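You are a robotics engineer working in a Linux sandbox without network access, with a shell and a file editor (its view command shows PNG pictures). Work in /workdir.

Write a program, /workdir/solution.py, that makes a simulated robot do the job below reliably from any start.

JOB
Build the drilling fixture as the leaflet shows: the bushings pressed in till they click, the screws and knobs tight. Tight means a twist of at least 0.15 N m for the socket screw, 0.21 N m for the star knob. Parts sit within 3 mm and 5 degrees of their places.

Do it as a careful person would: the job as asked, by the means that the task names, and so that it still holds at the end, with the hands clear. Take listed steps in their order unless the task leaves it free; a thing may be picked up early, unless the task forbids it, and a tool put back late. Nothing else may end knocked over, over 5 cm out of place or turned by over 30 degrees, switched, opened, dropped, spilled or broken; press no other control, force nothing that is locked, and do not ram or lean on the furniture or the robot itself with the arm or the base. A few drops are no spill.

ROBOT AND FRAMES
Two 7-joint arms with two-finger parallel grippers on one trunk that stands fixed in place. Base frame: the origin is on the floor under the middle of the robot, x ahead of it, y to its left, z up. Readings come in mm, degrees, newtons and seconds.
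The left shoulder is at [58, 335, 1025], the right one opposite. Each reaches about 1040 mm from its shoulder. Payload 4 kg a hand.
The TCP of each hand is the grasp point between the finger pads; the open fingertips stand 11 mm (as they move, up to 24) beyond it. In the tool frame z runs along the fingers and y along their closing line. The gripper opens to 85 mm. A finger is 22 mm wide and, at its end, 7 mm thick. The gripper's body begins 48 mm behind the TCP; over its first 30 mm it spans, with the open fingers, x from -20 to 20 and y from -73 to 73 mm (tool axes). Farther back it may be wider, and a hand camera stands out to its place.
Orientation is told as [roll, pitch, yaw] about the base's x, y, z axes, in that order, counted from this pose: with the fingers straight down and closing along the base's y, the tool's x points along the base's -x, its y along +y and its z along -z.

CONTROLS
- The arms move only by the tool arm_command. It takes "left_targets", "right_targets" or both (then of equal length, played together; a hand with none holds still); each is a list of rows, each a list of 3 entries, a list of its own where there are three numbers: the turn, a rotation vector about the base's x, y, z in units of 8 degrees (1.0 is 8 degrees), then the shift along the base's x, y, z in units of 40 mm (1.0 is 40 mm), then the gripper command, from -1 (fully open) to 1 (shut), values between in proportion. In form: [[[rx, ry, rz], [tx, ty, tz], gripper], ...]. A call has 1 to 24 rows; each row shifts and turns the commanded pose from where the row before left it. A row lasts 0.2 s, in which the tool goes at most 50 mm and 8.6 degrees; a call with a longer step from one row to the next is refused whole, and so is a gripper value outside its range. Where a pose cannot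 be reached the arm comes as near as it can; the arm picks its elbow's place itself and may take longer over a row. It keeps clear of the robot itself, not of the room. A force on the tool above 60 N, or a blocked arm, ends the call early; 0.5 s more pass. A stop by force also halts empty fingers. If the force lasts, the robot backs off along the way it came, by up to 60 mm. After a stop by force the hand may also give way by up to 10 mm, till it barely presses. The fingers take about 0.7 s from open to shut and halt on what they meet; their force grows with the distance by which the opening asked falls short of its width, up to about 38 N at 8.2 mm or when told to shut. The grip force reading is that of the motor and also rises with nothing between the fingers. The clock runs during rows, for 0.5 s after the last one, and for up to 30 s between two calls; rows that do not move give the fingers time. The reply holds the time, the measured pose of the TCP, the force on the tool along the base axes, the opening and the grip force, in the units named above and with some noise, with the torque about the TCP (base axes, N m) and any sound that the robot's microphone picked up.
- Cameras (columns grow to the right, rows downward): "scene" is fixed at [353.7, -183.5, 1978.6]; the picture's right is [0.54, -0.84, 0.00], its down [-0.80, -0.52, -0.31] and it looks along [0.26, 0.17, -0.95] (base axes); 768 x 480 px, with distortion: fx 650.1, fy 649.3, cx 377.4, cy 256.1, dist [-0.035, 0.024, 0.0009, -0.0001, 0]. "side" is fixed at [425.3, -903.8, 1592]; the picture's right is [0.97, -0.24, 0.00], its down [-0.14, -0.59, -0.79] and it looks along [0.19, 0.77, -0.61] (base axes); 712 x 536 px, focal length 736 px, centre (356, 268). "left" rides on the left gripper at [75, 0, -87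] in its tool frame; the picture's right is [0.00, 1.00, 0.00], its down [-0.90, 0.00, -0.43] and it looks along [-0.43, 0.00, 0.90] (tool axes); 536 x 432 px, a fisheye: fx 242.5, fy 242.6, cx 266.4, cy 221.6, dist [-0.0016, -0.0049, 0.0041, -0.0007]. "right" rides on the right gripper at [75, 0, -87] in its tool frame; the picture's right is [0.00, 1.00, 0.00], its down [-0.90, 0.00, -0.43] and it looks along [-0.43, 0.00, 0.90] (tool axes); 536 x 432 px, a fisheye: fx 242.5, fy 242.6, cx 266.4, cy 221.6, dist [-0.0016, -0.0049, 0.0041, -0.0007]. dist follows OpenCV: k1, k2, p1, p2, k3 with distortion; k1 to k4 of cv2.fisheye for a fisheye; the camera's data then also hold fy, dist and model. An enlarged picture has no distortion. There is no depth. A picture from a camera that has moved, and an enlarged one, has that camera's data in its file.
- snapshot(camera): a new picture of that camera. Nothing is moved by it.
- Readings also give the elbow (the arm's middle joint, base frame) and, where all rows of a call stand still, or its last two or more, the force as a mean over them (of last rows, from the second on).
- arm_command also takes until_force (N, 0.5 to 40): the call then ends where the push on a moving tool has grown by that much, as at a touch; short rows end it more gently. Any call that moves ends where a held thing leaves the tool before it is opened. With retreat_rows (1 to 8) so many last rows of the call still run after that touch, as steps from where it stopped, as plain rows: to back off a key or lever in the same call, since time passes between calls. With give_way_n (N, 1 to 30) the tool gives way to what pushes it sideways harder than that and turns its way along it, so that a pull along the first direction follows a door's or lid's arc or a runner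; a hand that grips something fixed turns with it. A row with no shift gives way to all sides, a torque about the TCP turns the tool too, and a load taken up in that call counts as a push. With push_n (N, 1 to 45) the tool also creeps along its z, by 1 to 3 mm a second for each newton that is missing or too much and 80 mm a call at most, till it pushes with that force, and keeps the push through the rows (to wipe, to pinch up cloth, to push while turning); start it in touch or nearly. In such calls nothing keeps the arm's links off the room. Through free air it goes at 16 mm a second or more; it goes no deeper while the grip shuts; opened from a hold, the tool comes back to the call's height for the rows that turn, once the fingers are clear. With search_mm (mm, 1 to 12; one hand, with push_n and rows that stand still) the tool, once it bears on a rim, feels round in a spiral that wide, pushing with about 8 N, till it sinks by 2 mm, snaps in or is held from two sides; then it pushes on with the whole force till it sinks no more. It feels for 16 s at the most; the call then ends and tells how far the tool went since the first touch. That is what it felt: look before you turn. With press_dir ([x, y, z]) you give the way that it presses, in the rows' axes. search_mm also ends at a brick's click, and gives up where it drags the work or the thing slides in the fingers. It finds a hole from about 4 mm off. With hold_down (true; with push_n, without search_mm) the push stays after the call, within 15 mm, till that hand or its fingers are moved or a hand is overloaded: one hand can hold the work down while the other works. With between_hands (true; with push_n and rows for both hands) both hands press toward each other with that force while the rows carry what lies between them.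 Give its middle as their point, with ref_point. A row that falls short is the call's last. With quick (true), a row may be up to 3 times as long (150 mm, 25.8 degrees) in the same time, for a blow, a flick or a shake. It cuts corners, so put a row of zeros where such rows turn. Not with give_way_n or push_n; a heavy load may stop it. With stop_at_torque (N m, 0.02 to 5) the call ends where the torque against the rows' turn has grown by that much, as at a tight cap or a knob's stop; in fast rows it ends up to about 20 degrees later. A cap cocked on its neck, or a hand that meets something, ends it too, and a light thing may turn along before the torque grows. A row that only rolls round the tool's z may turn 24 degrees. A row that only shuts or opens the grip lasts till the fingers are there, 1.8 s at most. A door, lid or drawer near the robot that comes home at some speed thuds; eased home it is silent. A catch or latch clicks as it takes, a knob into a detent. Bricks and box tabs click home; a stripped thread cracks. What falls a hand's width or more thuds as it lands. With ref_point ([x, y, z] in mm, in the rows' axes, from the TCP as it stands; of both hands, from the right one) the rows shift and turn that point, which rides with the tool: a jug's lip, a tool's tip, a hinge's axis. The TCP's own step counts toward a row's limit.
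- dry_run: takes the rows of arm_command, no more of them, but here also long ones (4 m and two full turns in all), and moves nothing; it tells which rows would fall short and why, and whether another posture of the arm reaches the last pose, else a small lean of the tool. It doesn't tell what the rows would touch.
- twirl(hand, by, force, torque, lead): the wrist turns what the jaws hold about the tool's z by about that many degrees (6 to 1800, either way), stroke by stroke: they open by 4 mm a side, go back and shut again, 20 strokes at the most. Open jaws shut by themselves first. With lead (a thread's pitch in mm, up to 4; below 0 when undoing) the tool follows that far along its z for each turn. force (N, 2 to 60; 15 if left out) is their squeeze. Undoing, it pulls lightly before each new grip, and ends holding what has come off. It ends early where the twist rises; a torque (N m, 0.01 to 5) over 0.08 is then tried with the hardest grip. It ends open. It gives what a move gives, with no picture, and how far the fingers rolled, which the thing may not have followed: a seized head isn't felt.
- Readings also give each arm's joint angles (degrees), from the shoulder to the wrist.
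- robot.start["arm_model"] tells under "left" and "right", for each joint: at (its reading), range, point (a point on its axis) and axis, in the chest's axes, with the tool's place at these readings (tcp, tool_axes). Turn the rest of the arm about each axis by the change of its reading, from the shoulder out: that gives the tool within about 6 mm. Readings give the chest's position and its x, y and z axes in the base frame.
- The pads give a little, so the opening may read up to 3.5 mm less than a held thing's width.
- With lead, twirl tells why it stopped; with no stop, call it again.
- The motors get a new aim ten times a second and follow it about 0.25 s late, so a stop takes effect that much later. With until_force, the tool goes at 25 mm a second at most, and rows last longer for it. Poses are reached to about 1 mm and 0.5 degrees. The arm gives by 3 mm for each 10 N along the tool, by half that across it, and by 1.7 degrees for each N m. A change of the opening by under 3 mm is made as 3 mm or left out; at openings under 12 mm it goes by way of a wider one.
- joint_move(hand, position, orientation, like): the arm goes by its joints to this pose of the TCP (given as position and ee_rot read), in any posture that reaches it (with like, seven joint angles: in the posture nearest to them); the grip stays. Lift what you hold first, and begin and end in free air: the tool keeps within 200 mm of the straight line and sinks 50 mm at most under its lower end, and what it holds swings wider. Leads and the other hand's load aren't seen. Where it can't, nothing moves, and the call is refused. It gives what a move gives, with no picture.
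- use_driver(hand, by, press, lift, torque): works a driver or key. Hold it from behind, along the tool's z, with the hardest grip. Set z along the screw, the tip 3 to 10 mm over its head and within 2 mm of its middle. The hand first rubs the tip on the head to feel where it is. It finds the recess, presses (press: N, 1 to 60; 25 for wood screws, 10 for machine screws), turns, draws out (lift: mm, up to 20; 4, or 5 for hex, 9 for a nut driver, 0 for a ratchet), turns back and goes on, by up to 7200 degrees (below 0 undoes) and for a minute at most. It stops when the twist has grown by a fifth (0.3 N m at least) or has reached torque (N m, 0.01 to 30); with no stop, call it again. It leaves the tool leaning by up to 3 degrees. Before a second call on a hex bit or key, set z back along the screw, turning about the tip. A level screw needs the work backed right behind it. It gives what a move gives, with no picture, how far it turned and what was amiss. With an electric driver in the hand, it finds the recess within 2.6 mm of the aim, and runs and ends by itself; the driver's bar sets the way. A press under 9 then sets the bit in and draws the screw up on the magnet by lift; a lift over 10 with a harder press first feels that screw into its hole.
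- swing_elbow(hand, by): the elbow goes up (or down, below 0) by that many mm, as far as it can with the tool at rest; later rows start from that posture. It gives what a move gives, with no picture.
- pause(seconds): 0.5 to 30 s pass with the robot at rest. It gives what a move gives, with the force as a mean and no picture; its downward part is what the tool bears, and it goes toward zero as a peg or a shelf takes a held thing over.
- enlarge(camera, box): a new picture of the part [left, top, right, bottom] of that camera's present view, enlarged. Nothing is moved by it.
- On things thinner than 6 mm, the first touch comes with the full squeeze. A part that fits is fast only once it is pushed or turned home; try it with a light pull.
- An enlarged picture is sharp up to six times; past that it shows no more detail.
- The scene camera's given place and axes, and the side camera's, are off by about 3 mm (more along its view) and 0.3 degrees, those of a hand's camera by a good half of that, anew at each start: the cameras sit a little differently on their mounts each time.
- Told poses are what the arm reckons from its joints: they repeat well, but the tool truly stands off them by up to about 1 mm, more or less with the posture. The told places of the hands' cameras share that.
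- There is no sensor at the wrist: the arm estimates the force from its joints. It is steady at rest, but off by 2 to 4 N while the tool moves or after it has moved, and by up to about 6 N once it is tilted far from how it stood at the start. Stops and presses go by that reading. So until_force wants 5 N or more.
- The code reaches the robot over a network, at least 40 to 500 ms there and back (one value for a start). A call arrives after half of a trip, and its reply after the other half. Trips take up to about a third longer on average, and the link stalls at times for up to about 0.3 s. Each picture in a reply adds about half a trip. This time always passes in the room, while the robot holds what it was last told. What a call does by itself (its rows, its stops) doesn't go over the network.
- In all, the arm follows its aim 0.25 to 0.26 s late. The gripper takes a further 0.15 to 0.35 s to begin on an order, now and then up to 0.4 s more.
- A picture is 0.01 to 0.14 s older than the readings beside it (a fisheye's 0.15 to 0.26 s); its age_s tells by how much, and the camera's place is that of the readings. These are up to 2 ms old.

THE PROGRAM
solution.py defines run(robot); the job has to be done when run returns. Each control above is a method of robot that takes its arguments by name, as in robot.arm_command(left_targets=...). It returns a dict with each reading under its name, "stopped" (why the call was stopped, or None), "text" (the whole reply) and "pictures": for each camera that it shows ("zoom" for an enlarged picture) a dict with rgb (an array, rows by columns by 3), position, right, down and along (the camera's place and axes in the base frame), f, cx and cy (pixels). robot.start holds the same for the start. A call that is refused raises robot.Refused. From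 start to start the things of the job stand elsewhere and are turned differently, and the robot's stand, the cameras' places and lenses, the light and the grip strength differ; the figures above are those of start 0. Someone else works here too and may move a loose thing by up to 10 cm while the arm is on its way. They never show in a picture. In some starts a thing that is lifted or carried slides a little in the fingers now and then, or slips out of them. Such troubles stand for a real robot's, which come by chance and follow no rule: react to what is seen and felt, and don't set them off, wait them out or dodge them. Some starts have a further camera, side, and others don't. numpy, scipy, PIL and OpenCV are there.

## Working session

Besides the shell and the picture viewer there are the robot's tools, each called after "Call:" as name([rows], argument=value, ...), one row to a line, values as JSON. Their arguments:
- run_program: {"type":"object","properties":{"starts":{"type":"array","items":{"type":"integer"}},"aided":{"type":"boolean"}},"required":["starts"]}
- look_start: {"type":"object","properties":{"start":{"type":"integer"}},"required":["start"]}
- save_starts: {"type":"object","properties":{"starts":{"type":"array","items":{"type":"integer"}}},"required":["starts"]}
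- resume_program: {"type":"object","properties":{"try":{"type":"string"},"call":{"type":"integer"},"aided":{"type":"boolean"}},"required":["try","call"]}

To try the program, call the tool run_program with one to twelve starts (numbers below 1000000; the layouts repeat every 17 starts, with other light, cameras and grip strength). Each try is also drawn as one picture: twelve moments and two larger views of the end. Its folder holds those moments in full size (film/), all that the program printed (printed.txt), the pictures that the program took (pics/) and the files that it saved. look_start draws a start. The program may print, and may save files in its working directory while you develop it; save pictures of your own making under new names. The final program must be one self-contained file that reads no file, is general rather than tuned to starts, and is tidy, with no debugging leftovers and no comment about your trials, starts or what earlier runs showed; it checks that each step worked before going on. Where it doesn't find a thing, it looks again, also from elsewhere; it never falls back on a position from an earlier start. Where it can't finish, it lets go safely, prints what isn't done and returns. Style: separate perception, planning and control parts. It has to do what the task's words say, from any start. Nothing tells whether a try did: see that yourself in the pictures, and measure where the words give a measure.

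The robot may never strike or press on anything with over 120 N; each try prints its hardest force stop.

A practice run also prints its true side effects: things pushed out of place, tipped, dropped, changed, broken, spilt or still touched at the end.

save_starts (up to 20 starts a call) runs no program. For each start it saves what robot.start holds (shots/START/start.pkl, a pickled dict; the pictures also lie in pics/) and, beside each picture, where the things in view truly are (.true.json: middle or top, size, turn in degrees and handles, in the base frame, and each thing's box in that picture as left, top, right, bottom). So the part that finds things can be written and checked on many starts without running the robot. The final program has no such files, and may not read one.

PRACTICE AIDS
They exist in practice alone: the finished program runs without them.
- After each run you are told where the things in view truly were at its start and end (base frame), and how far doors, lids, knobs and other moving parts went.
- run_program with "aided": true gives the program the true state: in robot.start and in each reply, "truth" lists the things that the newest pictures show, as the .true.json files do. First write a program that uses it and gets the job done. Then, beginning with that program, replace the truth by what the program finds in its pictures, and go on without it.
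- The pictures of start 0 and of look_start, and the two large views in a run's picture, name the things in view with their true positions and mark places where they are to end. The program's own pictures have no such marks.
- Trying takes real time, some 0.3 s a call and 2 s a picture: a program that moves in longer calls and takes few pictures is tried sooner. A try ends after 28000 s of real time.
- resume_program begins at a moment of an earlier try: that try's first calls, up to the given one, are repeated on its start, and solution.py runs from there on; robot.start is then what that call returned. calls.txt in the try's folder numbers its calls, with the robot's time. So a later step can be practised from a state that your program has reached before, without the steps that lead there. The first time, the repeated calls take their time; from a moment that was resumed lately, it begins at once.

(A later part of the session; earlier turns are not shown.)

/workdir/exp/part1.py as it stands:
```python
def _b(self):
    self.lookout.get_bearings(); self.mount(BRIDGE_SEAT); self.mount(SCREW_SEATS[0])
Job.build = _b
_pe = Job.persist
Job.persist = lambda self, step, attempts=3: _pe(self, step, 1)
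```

```bash
cd /workdir; ls; wc -l src/*.py exp/dev_tail.py exp/part1.py; cat build.sh
```

```text
__pycache__
build.sh
exp
mont.py
pics
runs
shots
solution.py
src
start0
   217 src/a_geometry.py
   239 src/b_parts.py
   329 src/c_perception.py
   444 src/d_planning.py
   191 src/e_control.py
   247 src/f_lookout.py
   298 src/g_job.py
    76 exp/dev_tail.py
     5 exp/part1.py
  2046 total
#!/bin/bash
# ./build.sh -> final; ./build.sh dev [extra files] -> with the logging wrapper
cd /workdir; cat src/[a-z]_*.py > solution.py
if [ "$1" = dev ]; then shift; cat exp/dev_tail.py "$@" >> solution.py; fi
python3 -m py_compile solution.py && wc -l solution.py; python3 -m pyflakes solution.py 2>/dev/null
```

```bash
cd /workdir; cat src/a_geometry.py src/b_parts.py
```

```text
"""Builds the drilling fixture: bridge, screws, bushings, fence, knobs, stop pin.

Lengths are in mm and angles in degrees. A pose is a 4 x 4 matrix in the base frame.
The file has five parts: geometry, perception, planning, control and the job itself.
"""
import itertools
from contextlib import suppress
from dataclasses import dataclass, replace
from functools import lru_cache, partial

import cv2
import numpy as np
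from scipy.optimize import least_squares
from scipy.spatial import ConvexHull
from scipy.spatial.transform import Rotation
from scipy.stats import qmc

# ======================================================================================
# Geometry: poses and the shapes of the parts
# ======================================================================================

EX, EY, UP = np.eye(3)


def unit(v):
    v = np.asarray(v, float)
    return v / np.maximum(np.linalg.norm(v, axis=-1, keepdims=True), 1e-12)


def length(v):
    return float(np.linalg.norm(v))


def turn(vector):
    """Rotation matrix of a rotation vector."""
    return cv2.Rodrigues(np.radians(np.asarray(vector, float)))[0]


def turn_vector(matrix):
    return Rotation.from_matrix(matrix).as_rotvec(degrees=True)


def angle_between(a, b):
    return np.degrees(np.arccos(np.clip(np.sum(unit(a) * unit(b), axis=-1), -1, 1)))


def signed_angle(a, b, axis):
    return np.degrees(np.arctan2(np.sum(np.cross(a, b) * axis, axis=-1), np.sum(a * b, axis=-1)))


def swing(a, b):
    """The shortest rotation that takes direction a to direction b."""
    axis = np.cross(a, b)
    if length(axis) < 1e-9:
        axis = np.cross(a, EX if abs(a[0]) < 0.9 else EY)
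    return turn(unit(axis) * angle_between(a, b))


def pose_of(position=(0, 0, 0), rotation=None):
    pose = np.eye(4)
    pose[:3, 3] = position
    if rotation is not None:
        pose[:3, :3] = rotation
    return pose


def inverse(pose):
    return pose_of(-pose[:3, :3].T @ pose[:3, 3], pose[:3, :3].T)


def apply(pose, points):
    return np.asarray(points, float) @ pose[:3, :3].T + pose[:3, 3]


def shifted(pose, shift):
    return pose_of(pose[:3, 3] + shift, pose[:3, :3])


def turned(pose, rotation, pivot=None):
    """The pose after a rotation, given in base axes, about a pivot (its own origin if None)."""
    pivot = pose[:3, 3] if pivot is None else pivot
    return pose_of(pivot + rotation @ (pose[:3, 3] - pivot), rotation @ pose[:3, :3])


def levelled(pose):
    return turned(pose, swing(pose[:3, 2], UP))


def pose_gap(a, b):
    """Distance and angle between two poses."""
    return length(a[:3, 3] - b[:3, 3]), length(turn_vector(a[:3, :3] @ b[:3, :3].T))


def line(start, goal, pace, swing_pace=6.0):
    """Evenly spaced poses on the straight way to a goal, without the start."""
    distance, angle = pose_gap(start, goal)
    count = int(max(distance / pace, angle / swing_pace)) + 1
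    vector = turn_vector(goal[:3, :3] @ start[:3, :3].T)
    return [shifted(turned(start, turn(t * vector)), t * (goal - start)[:3, 3])
            for t in np.arange(1, count + 1) / count]


def ramp(value, zero, one):
    """Rises from 0 to 1 as the value goes from one bound to the other."""
    return np.clip((value - zero) / (one - zero), 0, 1)


def circle(count):
    angles = np.arange(count) * 2 * np.pi / count
    return np.stack([np.cos(angles), np.sin(angles)], axis=1)


class Solid:
    """An outline swept along z, scaled from level to level and possibly slanting toward x."""

    def __init__(self, outline, levels, at=(0, 0), tinted=True, slant=0.0):
        self.rings = np.array([np.c_[outline * scale + at + (slant * z, 0), np.full(len(outline), z)]
                               for z, scale in levels])
        self.corners = self.rings.reshape(-1, 3)
        coarse = self.rings[:, ::max(1, len(outline) // 12)].reshape(-1, 3)
        self.planes = np.unique(ConvexHull(coarse).equations.round(5), axis=0)
        self.middle = self.corners.mean(axis=0)
        self.radius = np.linalg.norm(self.corners - self.middle, axis=1).max()
        self.bounds = self.corners.min(axis=0), self.corners.max(axis=0)
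        self.tinted = tinted

    def edges(self):
        """Rows of start, end and the normals of the two faces that meet at an edge."""
        here, after = self.rings, np.roll(self.rings, -1, axis=1)
        sides = unit(np.cross(after[1:] - here[:-1], here[1:] - after[:-1]))
        cap = np.broadcast_to(UP, here[:1].shape)
        around = [here, after, np.concatenate([-cap, sides]), np.concatenate([sides, cap])]
        upward = [here[:-1], here[1:], sides, np.roll(sides, 1, axis=1)]
        return np.concatenate([np.stack(e, axis=2).reshape(-1, 4, 3) for e in (around, upward)])

    def skin(self, spacing):
        """Points all over the surface."""
        low, high = self.bounds
        grid = np.stack(np.meshgrid(*(np.linspace(a, b, int(np.ceil((b - a) / spacing)) + 1)
                                      for a, b in zip(low, high))), axis=-1).reshape(-1, 3)
        depth = -self.distance(grid)
        return grid[(depth > -0.3 * spacing) & (depth < 0.5 * spacing)]

    def distance(self, points):
        """A lower bound of the distance of points from the solid; negative inside."""
        return (points @ self.planes[:, :3].T + self.planes[:, 3]).max(axis=-1)

    def entry(self, starts, ends, shrink=0.0):
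        """How far along each segment (0 to 1) it enters the solid; inf where it misses."""
        a = starts @ self.planes[:, :3].T + self.planes[:, 3] + shrink
        b = ends @ self.planes[:, :3].T + self.planes[:, 3] + shrink
        crossing = a / np.where(np.abs(a - b) < 1e-9, 1e-9, a - b)
        enter = np.where((a > 0) & (b <= 0), crossing, 0).max(axis=-1)
        leave = np.where((a <= 0) & (b > 0), crossing, 1).min(axis=-1)
        return np.where(((a > 0) & (b > 0)).any(axis=-1) | (enter >= leave), np.inf, enter)


def box(x, y, z, tinted=True, slant=0.0):
    outline = np.array([[x[0], y[0]], [x[1], y[0]], [x[1], y[1]], [x[0], y[1]]], float)
    return Solid(outline, [(z[0], 1), (z[1], 1)], tinted=tinted, slant=slant)


def lathe(levels, at=(0, 0), tinted=True):
    return Solid(circle(48), levels, at, tinted)


class Shape:
    """Solids and round holes (x, y, z, radius, facing up or down), with points on their edges."""

    def __init__(self, solids, holes=(), spacing=1.5):
        self.solids = solids
        self.holes = holes
        self.corners = np.concatenate([s.corners for s in solids])
        self.size = np.ptp(self.corners, axis=0)
        self.middle = self.corners.min(axis=0) + self.size / 2
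        self.radius = np.linalg.norm(self.corners - self.middle, axis=1).max()
        edges = [s.edges() for s in solids]
        owner = [np.full(len(e), i) for i, e in enumerate(edges)]
        for x, y, z, radius, facing in holes:
            out = np.c_[circle(20), np.zeros(20)]
            rim, step = out * radius + (x, y, z), 0.1 * np.cross(UP, out)
            edges.append(np.stack([rim - step, rim + step, out * 0 + facing * UP, -out], axis=1))
            owner.append(np.full(len(rim), -1))
        edges, owner = np.concatenate(edges), np.concatenate(owner)
        spans = edges[:, 1] - edges[:, 0]
        counts = np.diff(np.round(np.cumsum(np.linalg.norm(spans, axis=1)) / spacing), prepend=0).astype(int)
        counts[owner < 0] = 1
        index = np.repeat(np.arange(len(edges)), counts)
        along = np.concatenate([(np.arange(n) + 0.5) / n for n in counts if n])
        self.points = edges[index, 0] + along[:, None] * spans[index]
        self.tangents = unit(spans[index])
        self.faces = edges[index, 2:]
        self.owner = owner[index]
        self.sharp = angle_between(self.faces[:, 0], self.faces[:, 1]) > 40
        self.tinted = np.array([s.tinted for s in solids] + [True])[self.owner]

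    def hides(self, points, eye, owner=None, shrink=0.15):
        """Which points (own frame) are hidden from the eye by a solid other than their own."""
        hidden = np.zeros(len(points), bool)
        rays = unit(points - eye)
        for i, solid in enumerate(self.solids):
            near = np.linalg.norm(np.cross(rays, solid.middle - eye), axis=1) < solid.radius - shrink
            if owner is not None:
                near &= owner != i
            if near.any():
                hidden[near] |= np.isfinite(solid.entry(points[near], eye, shrink))
        return hidden

    def visible_edges(self, eye):
        """Indices of the edge points seen from the eye, and which of them lie on a contour."""
        facing = np.einsum("nfk,nk->nf", self.faces, eye - self.points) > 0
        contour = np.where(self.owner < 0, facing[:, 0], facing[:, 0] != facing[:, 1])
        index = np.flatnonzero(contour | (facing.all(axis=1) & self.sharp))
        index = index[~self.hides(self.points[index], eye, self.owner[index])]
        return index, contour[index]


@dataclass(frozen=True)
class Colour:
    """Ranges of hue (degrees) and saturation, and the least brightness."""
    hue: tuple
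    saturation: tuple
    brightness: float


BLACK = Colour((-180, 180), (0, 1), 0)
PALE_WOOD = Colour((20, 100), (0.0, 0.42), 0.55)
BROWN = Colour((0, 35), (0.17, 0.7), 0.15)


@dataclass(eq=False)
class Kind:
    """What is known of a sort of thing before it is seen."""
    name: str
    shape: Shape
    colour: Colour = None
    symmetry: int = 360     # the smallest turn about its z that leaves it alike; 0 if it is round
    tilts: tuple = (0,)     # angles between its z and the vertical at which it can lie
    balance: float = 0.0    # z of its centre of mass

    @property
    def small(self):
        return self.shape.radius < 40


@dataclass(eq=False)
class Thing:
    kind: Kind
    pose: np.ndarray
    built_in: bool = False

    @property
    def middle(self):
        return apply(self.pose, self.kind.shape.middle)


def through(holes, top, bottom=0):
    return [(x, y, z, r, facing) for x, y, r in holes for z, facing in ((top, 1), (bottom, -1))]


def peg(radius, height, shank_radius, shank_length, bore=0):
    """A head on a shank, with the origin under the head."""
    head = lathe([(0, radius), (height - 0.9, radius), (height, radius - 0.9)])
    shank = lathe([(-shank_length, shank_radius - 1.1), (1.1 - shank_length, shank_radius),
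                   (0, shank_radius)], tinted=not bore)
    return Shape([head, shank], through([(0, 0, bore)], height, -shank_length) if bore else (), 1.0)


def bushing(name, colour, radius, bore):
    return Kind(name, peg(radius, 11, radius - 3.5, 13, bore), colour, 0, (0, 90, 74, 180), 2)


def knob_shape():
    star = circle(72) * (16.56 + 1.44 * np.cos(np.arange(72) * np.pi / 6))[:, None]
    shape = Shape([Solid(star, [(11, 0.9), (12.9, 1), (23.35, 1), (25, 0.92)]),
                   lathe([(0, 10.3), (11, 10.3)])], [(0, 0, 0, 4, -1)], 1.0)
    shape.sharp &= shape.owner != 0
    return shape


def base_shape():
    solids = [box((-75, 75), (-120, 120), (0, 18))]
    holes = [(-56, y, 18, 4.1, 1) for y in (-45, 0, 45)]
    for side in (1, -1):
        solids += [box((-38, -2), (90 * side - 22, 90 * side + 22), (18, 40), False),
                   lathe([(40, 3), (46.8, 3), (48, 1.8)], (-14, 101 * side), False),
                   lathe([(18, 3.9), (55, 3.9), (56, 2.9)], (50, 70 * side), False)]
        holes.append((-20, 80 * side, 40, 4, 1))
    shape = Shape(solids, holes, 3.0)
    shape.sharp &= np.isin(shape.owner, (0, 1, 4))
    return shape


def board_shape():
    """The parts board with its rack, two rests and the hex key in its stand."""
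    solids = [box((-170, 170), (-350, 350), (-9, 0)),
              box((-132, 128), (-220, -170), (0, 22), False),
              box((-63, -53), (160, 278), (0, 7), False),
              box((53, 63), (160, 278), (0, 7), False),
              box((20, 70), (-310, -260), (0, 50), False),
              box((42, 48), (-288, -282), (50, 100), False),
              box((7, 83), (-295, -275), (100, 120), False)]
    rack = ((-105, 8), (-58, 9.5), (-10, 6.5), (32, 4.5), (70, 4.5), (108, 4.5))
    return Shape(solids, [(x, -195, 22, r, 1) for x, r in rack], 5.0)


BENCH = Kind("bench", Shape([box((-230, 450), (-700, 650), (-40, 0))], spacing=500))
BOARD = Kind("parts board", board_shape(), BROWN)
LEAFLET = Kind("leaflet", Shape([box((0, 3), (-210, 210), (2, 264), slant=0.53)], spacing=6),
               Colour((-180, 180), (0, 0.25), 0.35))
BASE = Kind("base", base_shape(), PALE_WOOD)
BRIDGE = Kind("bridge", Shape([box((-16, 16), (-112, 112), (0, 14))], through(
    [(6, 101, 3.05), (0, 80, 4.3), (0, 38, 6.05), (0, 0, 7.55), (0, -38, 9.05), (0, -80, 4.3),
     (6, -101, 3.05)], 14), 3.0), Colour((186, 228), (0.3, 1), 0.25), balance=7)
FENCE = Kind("fence", Shape([box((-14, 14), (-120, 120), (0, 22))],
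                            through([(0, 70, 4.5), (0, -70, 4.5)], 22), 3.0), BROWN, 180, balance=11)
SCREW = Kind("socket screw", peg(6.5, 8, 4, 25.5), BLACK, 0, (83, 180), -5)
PIN = Kind("stop pin", peg(7, 18, 4, 13), Colour((32, 58), (0.5, 1), 0.2), 0, (0, 90, 180), 6)
KNOB = Kind("star knob", knob_shape(), Colour((12, 37), (0.5, 1), 0.68), 60, (0, 90, 65, 180), 15)
RED = bushing("red bushing", Colour((-15, 10), (0.52, 1), 0.4), 9.5, 3)
YELLOW = bushing("yellow bushing", Colour((44, 64), (0.45, 1), 0.45), 11, 4)
GREEN = bushing("green bushing", Colour((105, 160), (0.3, 1), 0.18), 12.5, 5)
PARTS = {BRIDGE: 1, FENCE: 1, KNOB: 2, GREEN: 1, RED: 1, YELLOW: 1, PIN: 1, SCREW: 2}


@dataclass(eq=False)
class Seat:
    """Where a part belongs on the base, and three heights of the part over that place."""
    name: str
    kind: Kind
    place: tuple
    entry: float        # it begins to go into its hole or onto its pins
    release: float      # the fingers let go
    rest: float = 0.0   # it may stay this high until it is pressed or turned home

    def pose(self, base, height=0.0):
        return base @ pose_of(self.place + height * UP)


BRIDGE_SEAT = Seat("bridge", BRIDGE, (-20, 0, 40), 8, 0.6)
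SCREW_SEATS = [Seat("left screw", SCREW, (-20, 80, 54), 25.5, 12, 8),
               Seat("right screw", SCREW, (-20, -80, 54), 25.5, 12, 8)]
BUSHING_SEATS = [Seat(kind.name, kind, (-20, y, 54), 13, 5, 6) for kind, y in ((RED, 38), (YELLOW, 0), (GREEN, -38))]
FENCE_SEAT = Seat("fence", FENCE, (50, 0, 18), 38, 0.8)
KNOB_SEATS = [Seat("left knob", KNOB, (50, 70, 40), 16, 8.5, 8),
              Seat("right knob", KNOB, (50, -70, 40), 16, 8.5, 8)]
PIN_SEAT = Seat("stop pin", PIN, (-56, -45, 18), 13, 5, 6)
SEATS = [BRIDGE_SEAT, *SCREW_SEATS, *BUSHING_SEATS, FENCE_SEAT, *KNOB_SEATS, PIN_SEAT]


def tip_reach(gap):
    """How far the fingertips stand beyond the TCP at an opening."""
    return float(np.interp(gap, [0, 13, 25, 40, 60, 85], [23.6, 24.2, 23.7, 22.4, 18.8, 11]))


@lru_cache(maxsize=None)
def gripper(gap):
    """The hand in its tool frame at an opening in whole mm; the fingers' solids come first."""
    tip, half = tip_reach(gap), gap / 2

    def pair(x, y, z):
        return [box((-x, x), sorted(side * np.array(y)), z) for side in (1, -1)]

    return Kind("hand", Shape(pair(11, (half, half + 7), (tip - 38, tip))
                              + pair(7.5, (half, half + 13.5), (tip - 45, tip - 7))
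                              + pair(14, (half, half + 33), (tip - 60, tip - 41))
                              + [box((-20, 20), (-73, 73), (-85, -48)),
                                 Solid(circle(12), [(-350, 50), (-85, 44)]),
                                 box((-52, -30), (-17, 17), (-120, -85)),
                                 box((30, 102), (-24, 24), (-130, -95)),
                                 box((85, 102), (-24, 24), (-95, -78))], spacing=50))


class World:
    """The things whose places are known."""

    def __init__(self, things=()):
        self.things = list(things)

    def add(self, kind, pose):
        self.things.append(Thing(kind, pose))
        return self.things[-1]

    def forget(self, thing):
        self.things = [t for t in self.things if t is not thing]

    def loose(self, kind):
        return [t for t in self.things if t.kind is kind and not t.built_in]

    def the(self, kind):
        return next(t for t in self.things if t.kind is kind)

    def without(self, *things):
        return World(t for t in self.things if t not in things)

    def move_base(self, pose):
        """Takes note of a new place of the base and of all that is built onto it."""
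        base = self.the(BASE)
        change = pose @ inverse(base.pose)
        for thing in self.things:
            if thing.built_in or thing is base:
                thing.pose = change @ thing.pose

    def cast(self, starts, ends):
        """How far along each segment (0 to 1, or inf) a thing is met, and that thing's index."""
        starts = np.broadcast_to(starts, ends.shape)
        nearest, met = np.full(len(ends), np.inf), np.full(len(ends), -1)
        for index, thing in enumerate(self.things):
            a, b = apply(inverse(thing.pose), starts), apply(inverse(thing.pose), ends)
            rays = unit(b - a)
            for solid in thing.kind.shape.solids:
                near = np.flatnonzero(np.linalg.norm(np.cross(rays, solid.middle - a), axis=1) < solid.radius)
                entry = solid.entry(a[near], b[near])
                closer = entry < nearest[near]
                nearest[near[closer]], met[near[closer]] = entry[closer], index
        return nearest, met

    def height_under(self, points):
        """The height of the topmost surface at each point's x and y."""
        level = self.the(BENCH).pose[2, 3]
        ends = np.c_[points[:, :2], np.full(len(points), level)]
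        return level + 90 * (1 - np.minimum(self.cast(ends + 90 * UP, ends)[0], 1))

    def hole_under(self, point):
        """The height of the topmost hole right under or over a point, if there is one."""
        rims = [apply(t.pose, hole[:3]) for t in self.things if not t.kind.small
                for hole in t.kind.shape.holes]
        return max((rim[2] for rim in rims if length((rim - point)[:2]) < 9), default=None)

    def settle(self, kind, pose):
        """The pose after the thing has sunk onto what is under it and tipped lengthwise to rest."""
        shape, centre = kind.shape, apply(pose, kind.balance * UP)
        upright = pose[2, 2] > 0.9
        rim = self.hole_under(pose[:3, 3]) if kind.small and upright else None
        if rim is not None:
            return shifted(pose, (rim - pose[2, 3]) * UP)
        along = unit(pose[:3, 1 if abs(pose[2, 2]) > 0.9 else 2] * (1, 1, 0))
        offsets = apply(pose, shape.points) - centre
        ahead, above = offsets @ along, offsets[:, 2]
        stations = np.linspace(ahead.min() + 2, ahead.max() - 2, 49)
        keels = [centre + stations[:, None] * along + aside * np.cross(along, UP)
                 for aside in ((0,) if kind.small else (-12, 0, 12))]
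        ground = np.max([self.height_under(keel) for keel in keels], axis=0)
        ground[ground > np.median(ground) + 17] = np.median(ground)
        ground = np.interp(ahead, stations, ground)

        def height(tip):
            return (ground - above * np.cos(np.radians(tip)) - ahead * np.sin(np.radians(tip))).max()

        tip = 0.0
        for step in (0.5, -0.5):
            while abs(tip) < 35 and height(tip + step) < height(tip):
                tip += step
        return shifted(turned(pose, turn(np.cross(along, UP) * tip), centre), (height(tip) - centre[2]) * UP)
```

```bash
cd /workdir; cat src/c_perception.py
```

```text
# ======================================================================================
# Perception: finding shapes in pictures and fitting their edges
# ======================================================================================

DIRECTIONS = circle(16)[:8]     # the directions in which edge strength is mapped
SURE, LIKELY = 0.8, 0.55        # credits at which a sighting needs no rival, and counts at all


class View:
    """An undistorted picture, its camera's pose, and the hands that may stand in the way."""

    def __init__(self, picture, camera, focus, hands=()):
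        self.camera = camera
        self.f = picture["f"]
        self.centre = np.array([picture["cx"], picture["cy"]]) - 0.5
        self.image = cv2.GaussianBlur(picture["rgb"].astype(np.float32) / 255, (0, 0), 0.8)
        self.size = np.array(self.image.shape[1::-1])
        self.scale = self.f / max(apply(inverse(camera), focus)[2], 30)     # pixels per mm
        self.hands = list(hands)
        self.maps = {}

    @property
    def eye(self):
        return self.camera[:3, 3]

    def project(self, points):
        local = apply(inverse(self.camera), points)
        return self.f * local[..., :2] / np.maximum(local[..., 2:], 1) + self.centre

    def rays(self, pixels):
        return unit(np.c_[(pixels - self.centre) / self.f, np.ones(len(pixels))]) @ self.camera[:3, :3].T

    def contains(self, pixels, border=3):
        return ((pixels > border) & (pixels < self.size - 1 - border)).all(axis=-1)

    def likeness(self, colour):
        """For each pixel, from 0 to 1, how well it has a colour; black is judged by its surroundings."""
        if colour not in self.maps:
            hue, saturation, brightness = cv2.split(cv2.cvtColor(self.image, cv2.COLOR_RGB2HSV))
            if colour is BLACK:
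                span = int(16 * self.scale) | 1
                around = cv2.morphologyEx(brightness, cv2.MORPH_CLOSE, np.ones((span, span), np.uint8))
                around = np.minimum(around, 0.45) + 0.02
                like = ramp((brightness + 0.02) / around, 0.75, 0.45) * ramp(brightness * saturation / around, 0.22, 0.12)
            else:
                off = np.abs((hue - np.mean(colour.hue) + 180) % 360 - 180) - np.ptp(colour.hue) / 2
                unglared = saturation * (1 + ramp(brightness, 0.85, 1))
                like = (ramp(off, 6, 0)
                        * ramp(unglared - colour.saturation[0], -0.12, 0)
                        * ramp(saturation - colour.saturation[1], 0.12, 0)
                        * ramp(brightness - colour.brightness, -0.12, 0))
            self.maps[colour] = like.astype(np.float32)
        return self.maps[colour]

    def edge_strength(self, slack):
        """For each of DIRECTIONS and each pixel, how clear an edge runs across it within slack pixels."""
        if slack not in self.maps:
            smooth = cv2.GaussianBlur(self.image, (0, 0), max(0.5, 0.25 * self.scale))
            dx, dy = (cv2.Sobel(smooth, -1, i, 1 - i, scale=0.25) for i in (1, 0))
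            xx, xy, yy = (dx * dx).sum(axis=2), (dx * dy).sum(axis=2), (dy * dy).sum(axis=2)
            contrast = np.sqrt(xx + yy) * max(1, 0.25 * self.scale) / (smooth.mean(axis=2) + 0.1)
            disc = cv2.getStructuringElement(cv2.MORPH_ELLIPSE, (2 * slack + 1,) * 2)
            shares = [(c * c * xx + 2 * c * s * xy + s * s * yy) / (xx + yy + 1e-9) for c, s in DIRECTIONS]
            self.maps[slack] = np.array([cv2.dilate(
                (ramp(contrast, 0.05, 0.25) * ramp(share, 0.7, 0.93)).astype(np.float32), disc)
                for share in shares])
        return self.maps[slack]


def sample(image, pixels):
    pixels = pixels.astype(np.float32)
    return cv2.remap(image, pixels[..., 0], pixels[..., 1], cv2.INTER_LINEAR, borderMode=cv2.BORDER_REPLICATE)


class Outline:
    """The edge points of a thing that a view should show, with their places in the picture."""

    def __init__(self, kind, pose, view, others=(), most=400):
        shape = kind.shape
        index, contour = shape.visible_edges(apply(inverse(pose), view.eye))
        thinned = np.linspace(0, len(index) - 1, min(most, len(index))).astype(int)
        index, contour = index[thinned], contour[thinned]
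        points = apply(pose, shape.points[index])
        pixels = view.project(points)
        shown = view.contains(pixels) if others is not None else np.ones(len(index), bool)
        for other in [] if others is None else list(others) + view.hands:
            into = inverse(other.pose)
            shown[shown] = ~other.kind.shape.hides(apply(into, points[shown]), apply(into, view.eye), shrink=0.8)
        self.kind, self.view = kind, view
        self.share_shown = shown.sum() / max(len(shown), 1)
        index, points, self.pixels = index[shown], points[shown], pixels[shown]
        self.local = shape.points[index]
        self.contour = contour[shown]
        self.bounds_colour = self.contour & shape.tinted[index]
        along = unit(view.project(points + 0.1 * shape.tangents[index] @ pose[:3, :3].T) - self.pixels)
        outward = view.project(points + 0.1 * shape.faces[index].sum(axis=1) @ pose[:3, :3].T) - self.pixels
        across = along[:, ::-1] * (1, -1)
        self.normals = across * np.where((across * outward).sum(axis=1) < 0, -1, 1)[:, None]

    def edges_nearby(self, width, keep=4):
        """Offsets along the normals, in pixels, of the clearest edges within a width, and their clarity."""
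        view, count = self.view, len(self.pixels)
        step = max(0.5, width / 40)
        offsets = np.arange(-width - 2 * step, width + 2.1 * step, step)
        line = self.pixels[:, None] + offsets[:, None] * self.normals[:, None]
        aside = max(1.0, 0.25 * view.scale)
        strips = [sample(view.image, line + k * aside * self.normals[:, None, ::-1] * (1, -1)) for k in (-1, 0, 1)]
        profile = sum(strips) / 3
        slope = np.linalg.norm(profile[:, 2:] - profile[:, :-2], axis=2) / step
        drift = np.linalg.norm(strips[2] - strips[0], axis=2)[:, 2:-2] / aside
        before, here, after = slope[:, :-2], slope[:, 1:-1], slope[:, 2:]
        contrast = here / (profile[:, 2:-2].mean(axis=2) + 0.1)
        clarity = ((here >= before) & (here > after)) * ramp(drift / (here + 1e-6), 0.9, 0.45)
        clarity = clarity * (0.7 * ramp(contrast, 0.04, 0.14) + 0.3 * ramp(contrast, 0.14, 0.5))
        like = sample(view.likeness(self.kind.colour), line)
        reach = int(np.ceil(2 / step))
        like = np.pad(like, ((0, 0), (reach, reach)), mode="edge")
        fall = (like[:, :-2 * reach] - like[:, 2 * reach:])[:, 2:-2]
        clarity = clarity * np.where(self.bounds_colour[:, None], np.interp(fall, (-0.5, 0, 0.5), (0.3, 0.8, 1)), 0.8)
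        places = offsets[2:-2] + 0.5 * step * (before - after) / np.minimum(before - 2 * here + after, -1e-9)
        best = np.argsort(-clarity, axis=1)[:, :keep]
        rows = np.arange(count)[:, None]
        return np.clip(places[rows, best], -2 * width, 2 * width), clarity[rows, best]

    def gradients(self, pose, pivot):
        """Change of each point's offset with a shift of the thing and a turn about a pivot."""
        view, points = self.view, apply(pose, self.local)
        local = apply(inverse(view.camera), points)
        slant = -(self.normals * local[:, :2]).sum(axis=1) / local[:, 2]
        shift = (np.c_[self.normals, slant] * view.f / local[:, 2:]) @ view.camera[:3, :3].T
        return np.c_[shift, np.radians(np.cross(points - pivot, shift))]

    def agreement(self, tolerance=0.4):
        """The share of the points that lie on an edge of the picture."""
        if len(self.pixels) < 12:
            return 0.0
        near = max(1.0, tolerance * self.view.scale)
        offsets, clarity = self.edges_nearby(2 * near)
        found = (ramp(clarity, 0.1, 0.5) * ramp(np.abs(offsets), 1.6 * near, 0.8 * near)).max(axis=1)
        return float(np.average(found, weights=np.where(self.contour, 1, 0.25)))


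def spread(shift, tilt, spin, axes=np.eye(3)):
    """How unsure a pose is: shifts along the axes, tilts about the first two, a spin about the third."""
    sizes = np.r_[np.broadcast_to(shift, 3), np.broadcast_to(tilt, 2), spin]
    return np.kron(np.eye(2), axes) * sizes


def fit(kind, guess, views, doubt, reach, others=()):
    """The pose near a guess at which a thing's edges meet those of the pictures, sought within reach mm."""
    pivot = apply(guess, kind.shape.middle)
    change, pose = np.zeros(6), guess
    while True:
        rows = []
        for view in views:
            outline = Outline(kind, pose, view, others)
            if len(outline.pixels) >= 6:
                width = max(2.0, reach * view.scale)
                rows.append((outline.gradients(pose, apply(pose, kind.shape.middle)) @ doubt,
                             *outline.edges_nearby(width), np.full(len(outline.pixels), width)))
        if not rows:
            return pose
        slopes, offsets, clarity, widths = (np.concatenate(column) for column in zip(*rows))
        step = np.zeros(6)
        for narrowing in np.geomspace(0.7, 0.2, 8):
            blur = np.maximum(widths * narrowing, 0.5)[:, None]
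            weights = clarity * np.exp(-0.5 * ((offsets - (slopes @ step)[:, None]) / blur) ** 2)
            weights = weights ** 2 / ((weights ** 2).sum(axis=1, keepdims=True) + 0.02) / (2 * blur) ** 2
            normal = slopes.T @ (slopes * weights.sum(axis=1, keepdims=True)) + np.eye(6)
            step = np.linalg.solve(normal, slopes.T @ (weights * offsets).sum(axis=1) - change)
        change += step
        twist = doubt @ change
        pose = shifted(turned(guess, turn(twist[3:]), pivot), twist[:3])
        if reach < max(0.6, 1.5 / max(view.scale for view in views)):
            return pose
        reach *= 0.55


def agreement(kind, pose, views, others=()):
    """How well the pictures bear out a pose, from 0 to 1; little of it in view counts against it."""
    outlines = [Outline(kind, pose, view, others) for view in views]
    shown = np.array([o.share_shown for o in outlines])
    scores = np.array([o.agreement() for o in outlines])
    return float(scores @ shown / max(shown.sum(), 1e-6) * np.interp(shown.max(), (0.1, 0.3, 0.8), (0, 0.8, 1)))


def attitudes(kind):
    """Rotations in which a thing may be lying, in steps that suit its size."""
    for tilt in kind.tilts:
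        span = kind.symmetry if tilt % 180 == 0 else 360
        step = 12 if kind.small else 2
        for yaw in range(0, max(span, 1), step):
            yield turn(UP * yaw) @ turn(EX * tilt)


def likely_spots(kind, view, world, step):
    """Points on the known surfaces, step mm apart, over which the picture has the thing's colour."""
    stride = max(1, round(step * view.scale))
    span = max(1, round(min(0.6 * kind.shape.size[:2].min(), 30) * view.scale))
    like = cv2.blur(view.likeness(kind.colour), (span, span))
    pixels = np.argwhere(like[::stride, ::stride] >= (0 if kind is BOARD else 0.35))[:, ::-1] * stride
    rays = view.rays(pixels)
    along, met = world.cast(view.eye, view.eye + 2500 * rays)
    bearing = np.array([not t.kind.small and t.kind is not LEAFLET for t in world.things] + [False])
    usable = bearing[met] & (rays[:, 2] < -0.3)
    return view.eye + 2500 * along[usable, None] * rays[usable]


def edge_scores(kind, view, rotation, middles, step):
    """For each place of its middle, how well the outline of a thing so turned meets edges."""
    strength = view.edge_strength(max(1, round(0.6 * step * view.scale)))
    origins = middles - rotation @ kind.shape.middle
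    outline = Outline(kind, pose_of(origins.mean(axis=0), rotation), view, None, 64)
    direction = np.abs(outline.normals @ DIRECTIONS.T).argmax(axis=1)
    pixels = view.project(origins[:, None] + outline.local @ rotation.T)
    inside = view.contains(pixels)
    u, v = np.moveaxis(np.rint(pixels * inside[..., None]).astype(int), -1, 0)
    return (strength[direction, v, u] * inside).sum(axis=1) / (inside.sum(axis=1) + 16)


def best_distinct(kind, scored, apart, count):
    """The best poses among (score, middle, rotation) that differ in place or in direction."""
    chosen, axis = [], 2 if kind.small else 1
    for _, middle, rotation in sorted(scored, key=lambda entry: -entry[0]):
        rivals = [r for m, r in chosen if length(m - middle) < apart]
        if len(rivals) < 3 and all(angle_between(r[:, axis], rotation[:, axis]) > 25 for r in rivals):
            chosen.append((middle, rotation))
        if len(chosen) == count:
            break
    return [pose_of(middle - rotation @ kind.shape.middle, rotation) for middle, rotation in chosen]


def rough_poses(kind, view, spots, step, count):
    """The few poses over some spots at which a thing's outline best meets edges."""
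    cells = np.unique(np.floor(spots[:, :2] / (70 * step)), axis=0, return_inverse=True)[1].ravel()
    scored = []
    for cell in np.unique(cells):
        ground = spots[cells == cell]
        upward = (view.eye - ground) / (view.eye - ground)[:, 2:]
        for rotation in attitudes(kind):
            middles = ground - upward * ((kind.shape.corners - kind.shape.middle) @ rotation[2]).min()
            scores = edge_scores(kind, view, rotation, middles, step)
            scored += [(scores[i], middles[i], rotation) for i in np.argsort(-scores)[:3]]
    return best_distinct(kind, scored, 5 * step, count)


def lay_along_sight(kind, pose, eye, world):
    """The resting pose that looks the same from the eye."""
    sight = apply(pose, kind.shape.middle) - eye
    rest = pose
    for _ in range(2):
        rise = (apply(world.settle(kind, rest), kind.shape.middle) - apply(pose, kind.shape.middle))[2]
        rest = shifted(pose, sight * rise / sight[2])
    return world.settle(kind, rest)


def colour_share(kind, pose, view, others=()):
    """How much of the thing's coloured body, as far as it is in view, shows its colour."""
    corners = view.project(apply(pose, kind.shape.corners))
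    low, high = np.maximum(corners.min(axis=0), 0), np.minimum(corners.max(axis=0), view.size - 1)
    pixels = np.stack(np.meshgrid(*np.linspace(low, high, 24).T), axis=-1).reshape(-1, 2)
    ends, into = view.eye + 2500 * view.rays(pixels), inverse(pose)
    entries = np.array([s.entry(apply(into, view.eye), apply(into, ends)) for s in kind.shape.solids])
    tinted = np.array([s.tinted for s in kind.shape.solids])[entries.argmin(axis=0)]
    unhidden = entries.min(axis=0) < World(list(others) + view.hands).cast(view.eye, ends)[0]
    pixels = pixels[tinted & unhidden & view.contains(pixels, 0)]
    return float(sample(view.likeness(kind.colour), pixels[None]).mean()) if len(pixels) else 0.0


def credit(kind, pose, views, others=()):
    """How well edges and colour together bear out a pose, from 0 to 1."""
    colour = max(colour_share(kind, pose, view, others) for view in views)
    return agreement(kind, pose, views, others) * float(ramp(colour, 0.1, 0.5))


def find(kind, view, world, near=None, within=np.inf):
    """(Credit, pose) of what looks like such a thing at rest, best first."""
    step = max(1.5 if kind.small else kind.shape.radius / 28, 2 / view.scale)
    spots = likely_spots(kind, view, world, step)
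    if near is not None:
        spots = spots[np.linalg.norm((spots - near)[:, :2], axis=1) < within]
    sightings = []
    for pose in rough_poses(kind, view, spots, step, 6):
        if kind in PARTS:
            pose = lay_along_sight(kind, pose, view.eye, world)
        doubt = spread((step, step, 0.3), 1, 10) if kind.small else spread((step, step, 0.5), 0.1, 2)
        pose = fit(kind, pose, [view], doubt, 1.5 * step, world.things)
        sightings.append((credit(kind, pose, [view], world.things), pose))
    return sorted(sightings, key=lambda entry: -entry[0])


def refit(kind, guess, views, doubt, others=()):
    """(Credit, pose) of a thing that may be off a guess by three times the doubt in any respect."""
    step = 2.0 if kind.small else 3.0

    def fitted(start):
        pose = fit(kind, start, views, doubt, 2 * step, others)
        return credit(kind, pose, views, others), pose

    best = fitted(guess)
    if best[0] > SURE:
        return best
    offsets = 6 * qmc.Halton(3, scramble=False).random(401)[1:] - 3
    middles = apply(guess, kind.shape.middle) + offsets @ doubt[:3, :3].T
    scored = []
    for vector in offsets[:40] @ doubt[3:, 3:].T:
        rotation = turn(vector) @ guess[:3, :3]
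        scores = sum(edge_scores(kind, view, rotation, middles, step) for view in views)
        scored += [(scores[i], middles[i], rotation) for i in np.argsort(-scores)[:3]]
    return max([best] + [fitted(pose) for pose in best_distinct(kind, scored, step, 5)], key=lambda entry: entry[0])


def solve_mount(cameras, seen):
    """The error of a hand camera's told pose, and the pose of a level thing seen from several sides."""
    marks = np.c_[circle(4) * 75, np.full(4, 18)]
    rough = levelled(seen[0])

    def unpack(x):
        return pose_of(x[:3], turn(x[3:6])), rough @ pose_of(x[6:9], turn(x[9] * UP))

    def misfits(x):
        mount, pose = unpack(x)
        offsets = [apply(camera @ mount @ inverse(camera) @ one, marks) - apply(pose, marks)
                   for camera, one in zip(cameras, seen)]
        return np.r_[np.ravel(offsets), x[:3] / 3, x[3:6] / 0.2]

    return unpack(least_squares(misfits, np.zeros(10), loss="soft_l1").x)
```

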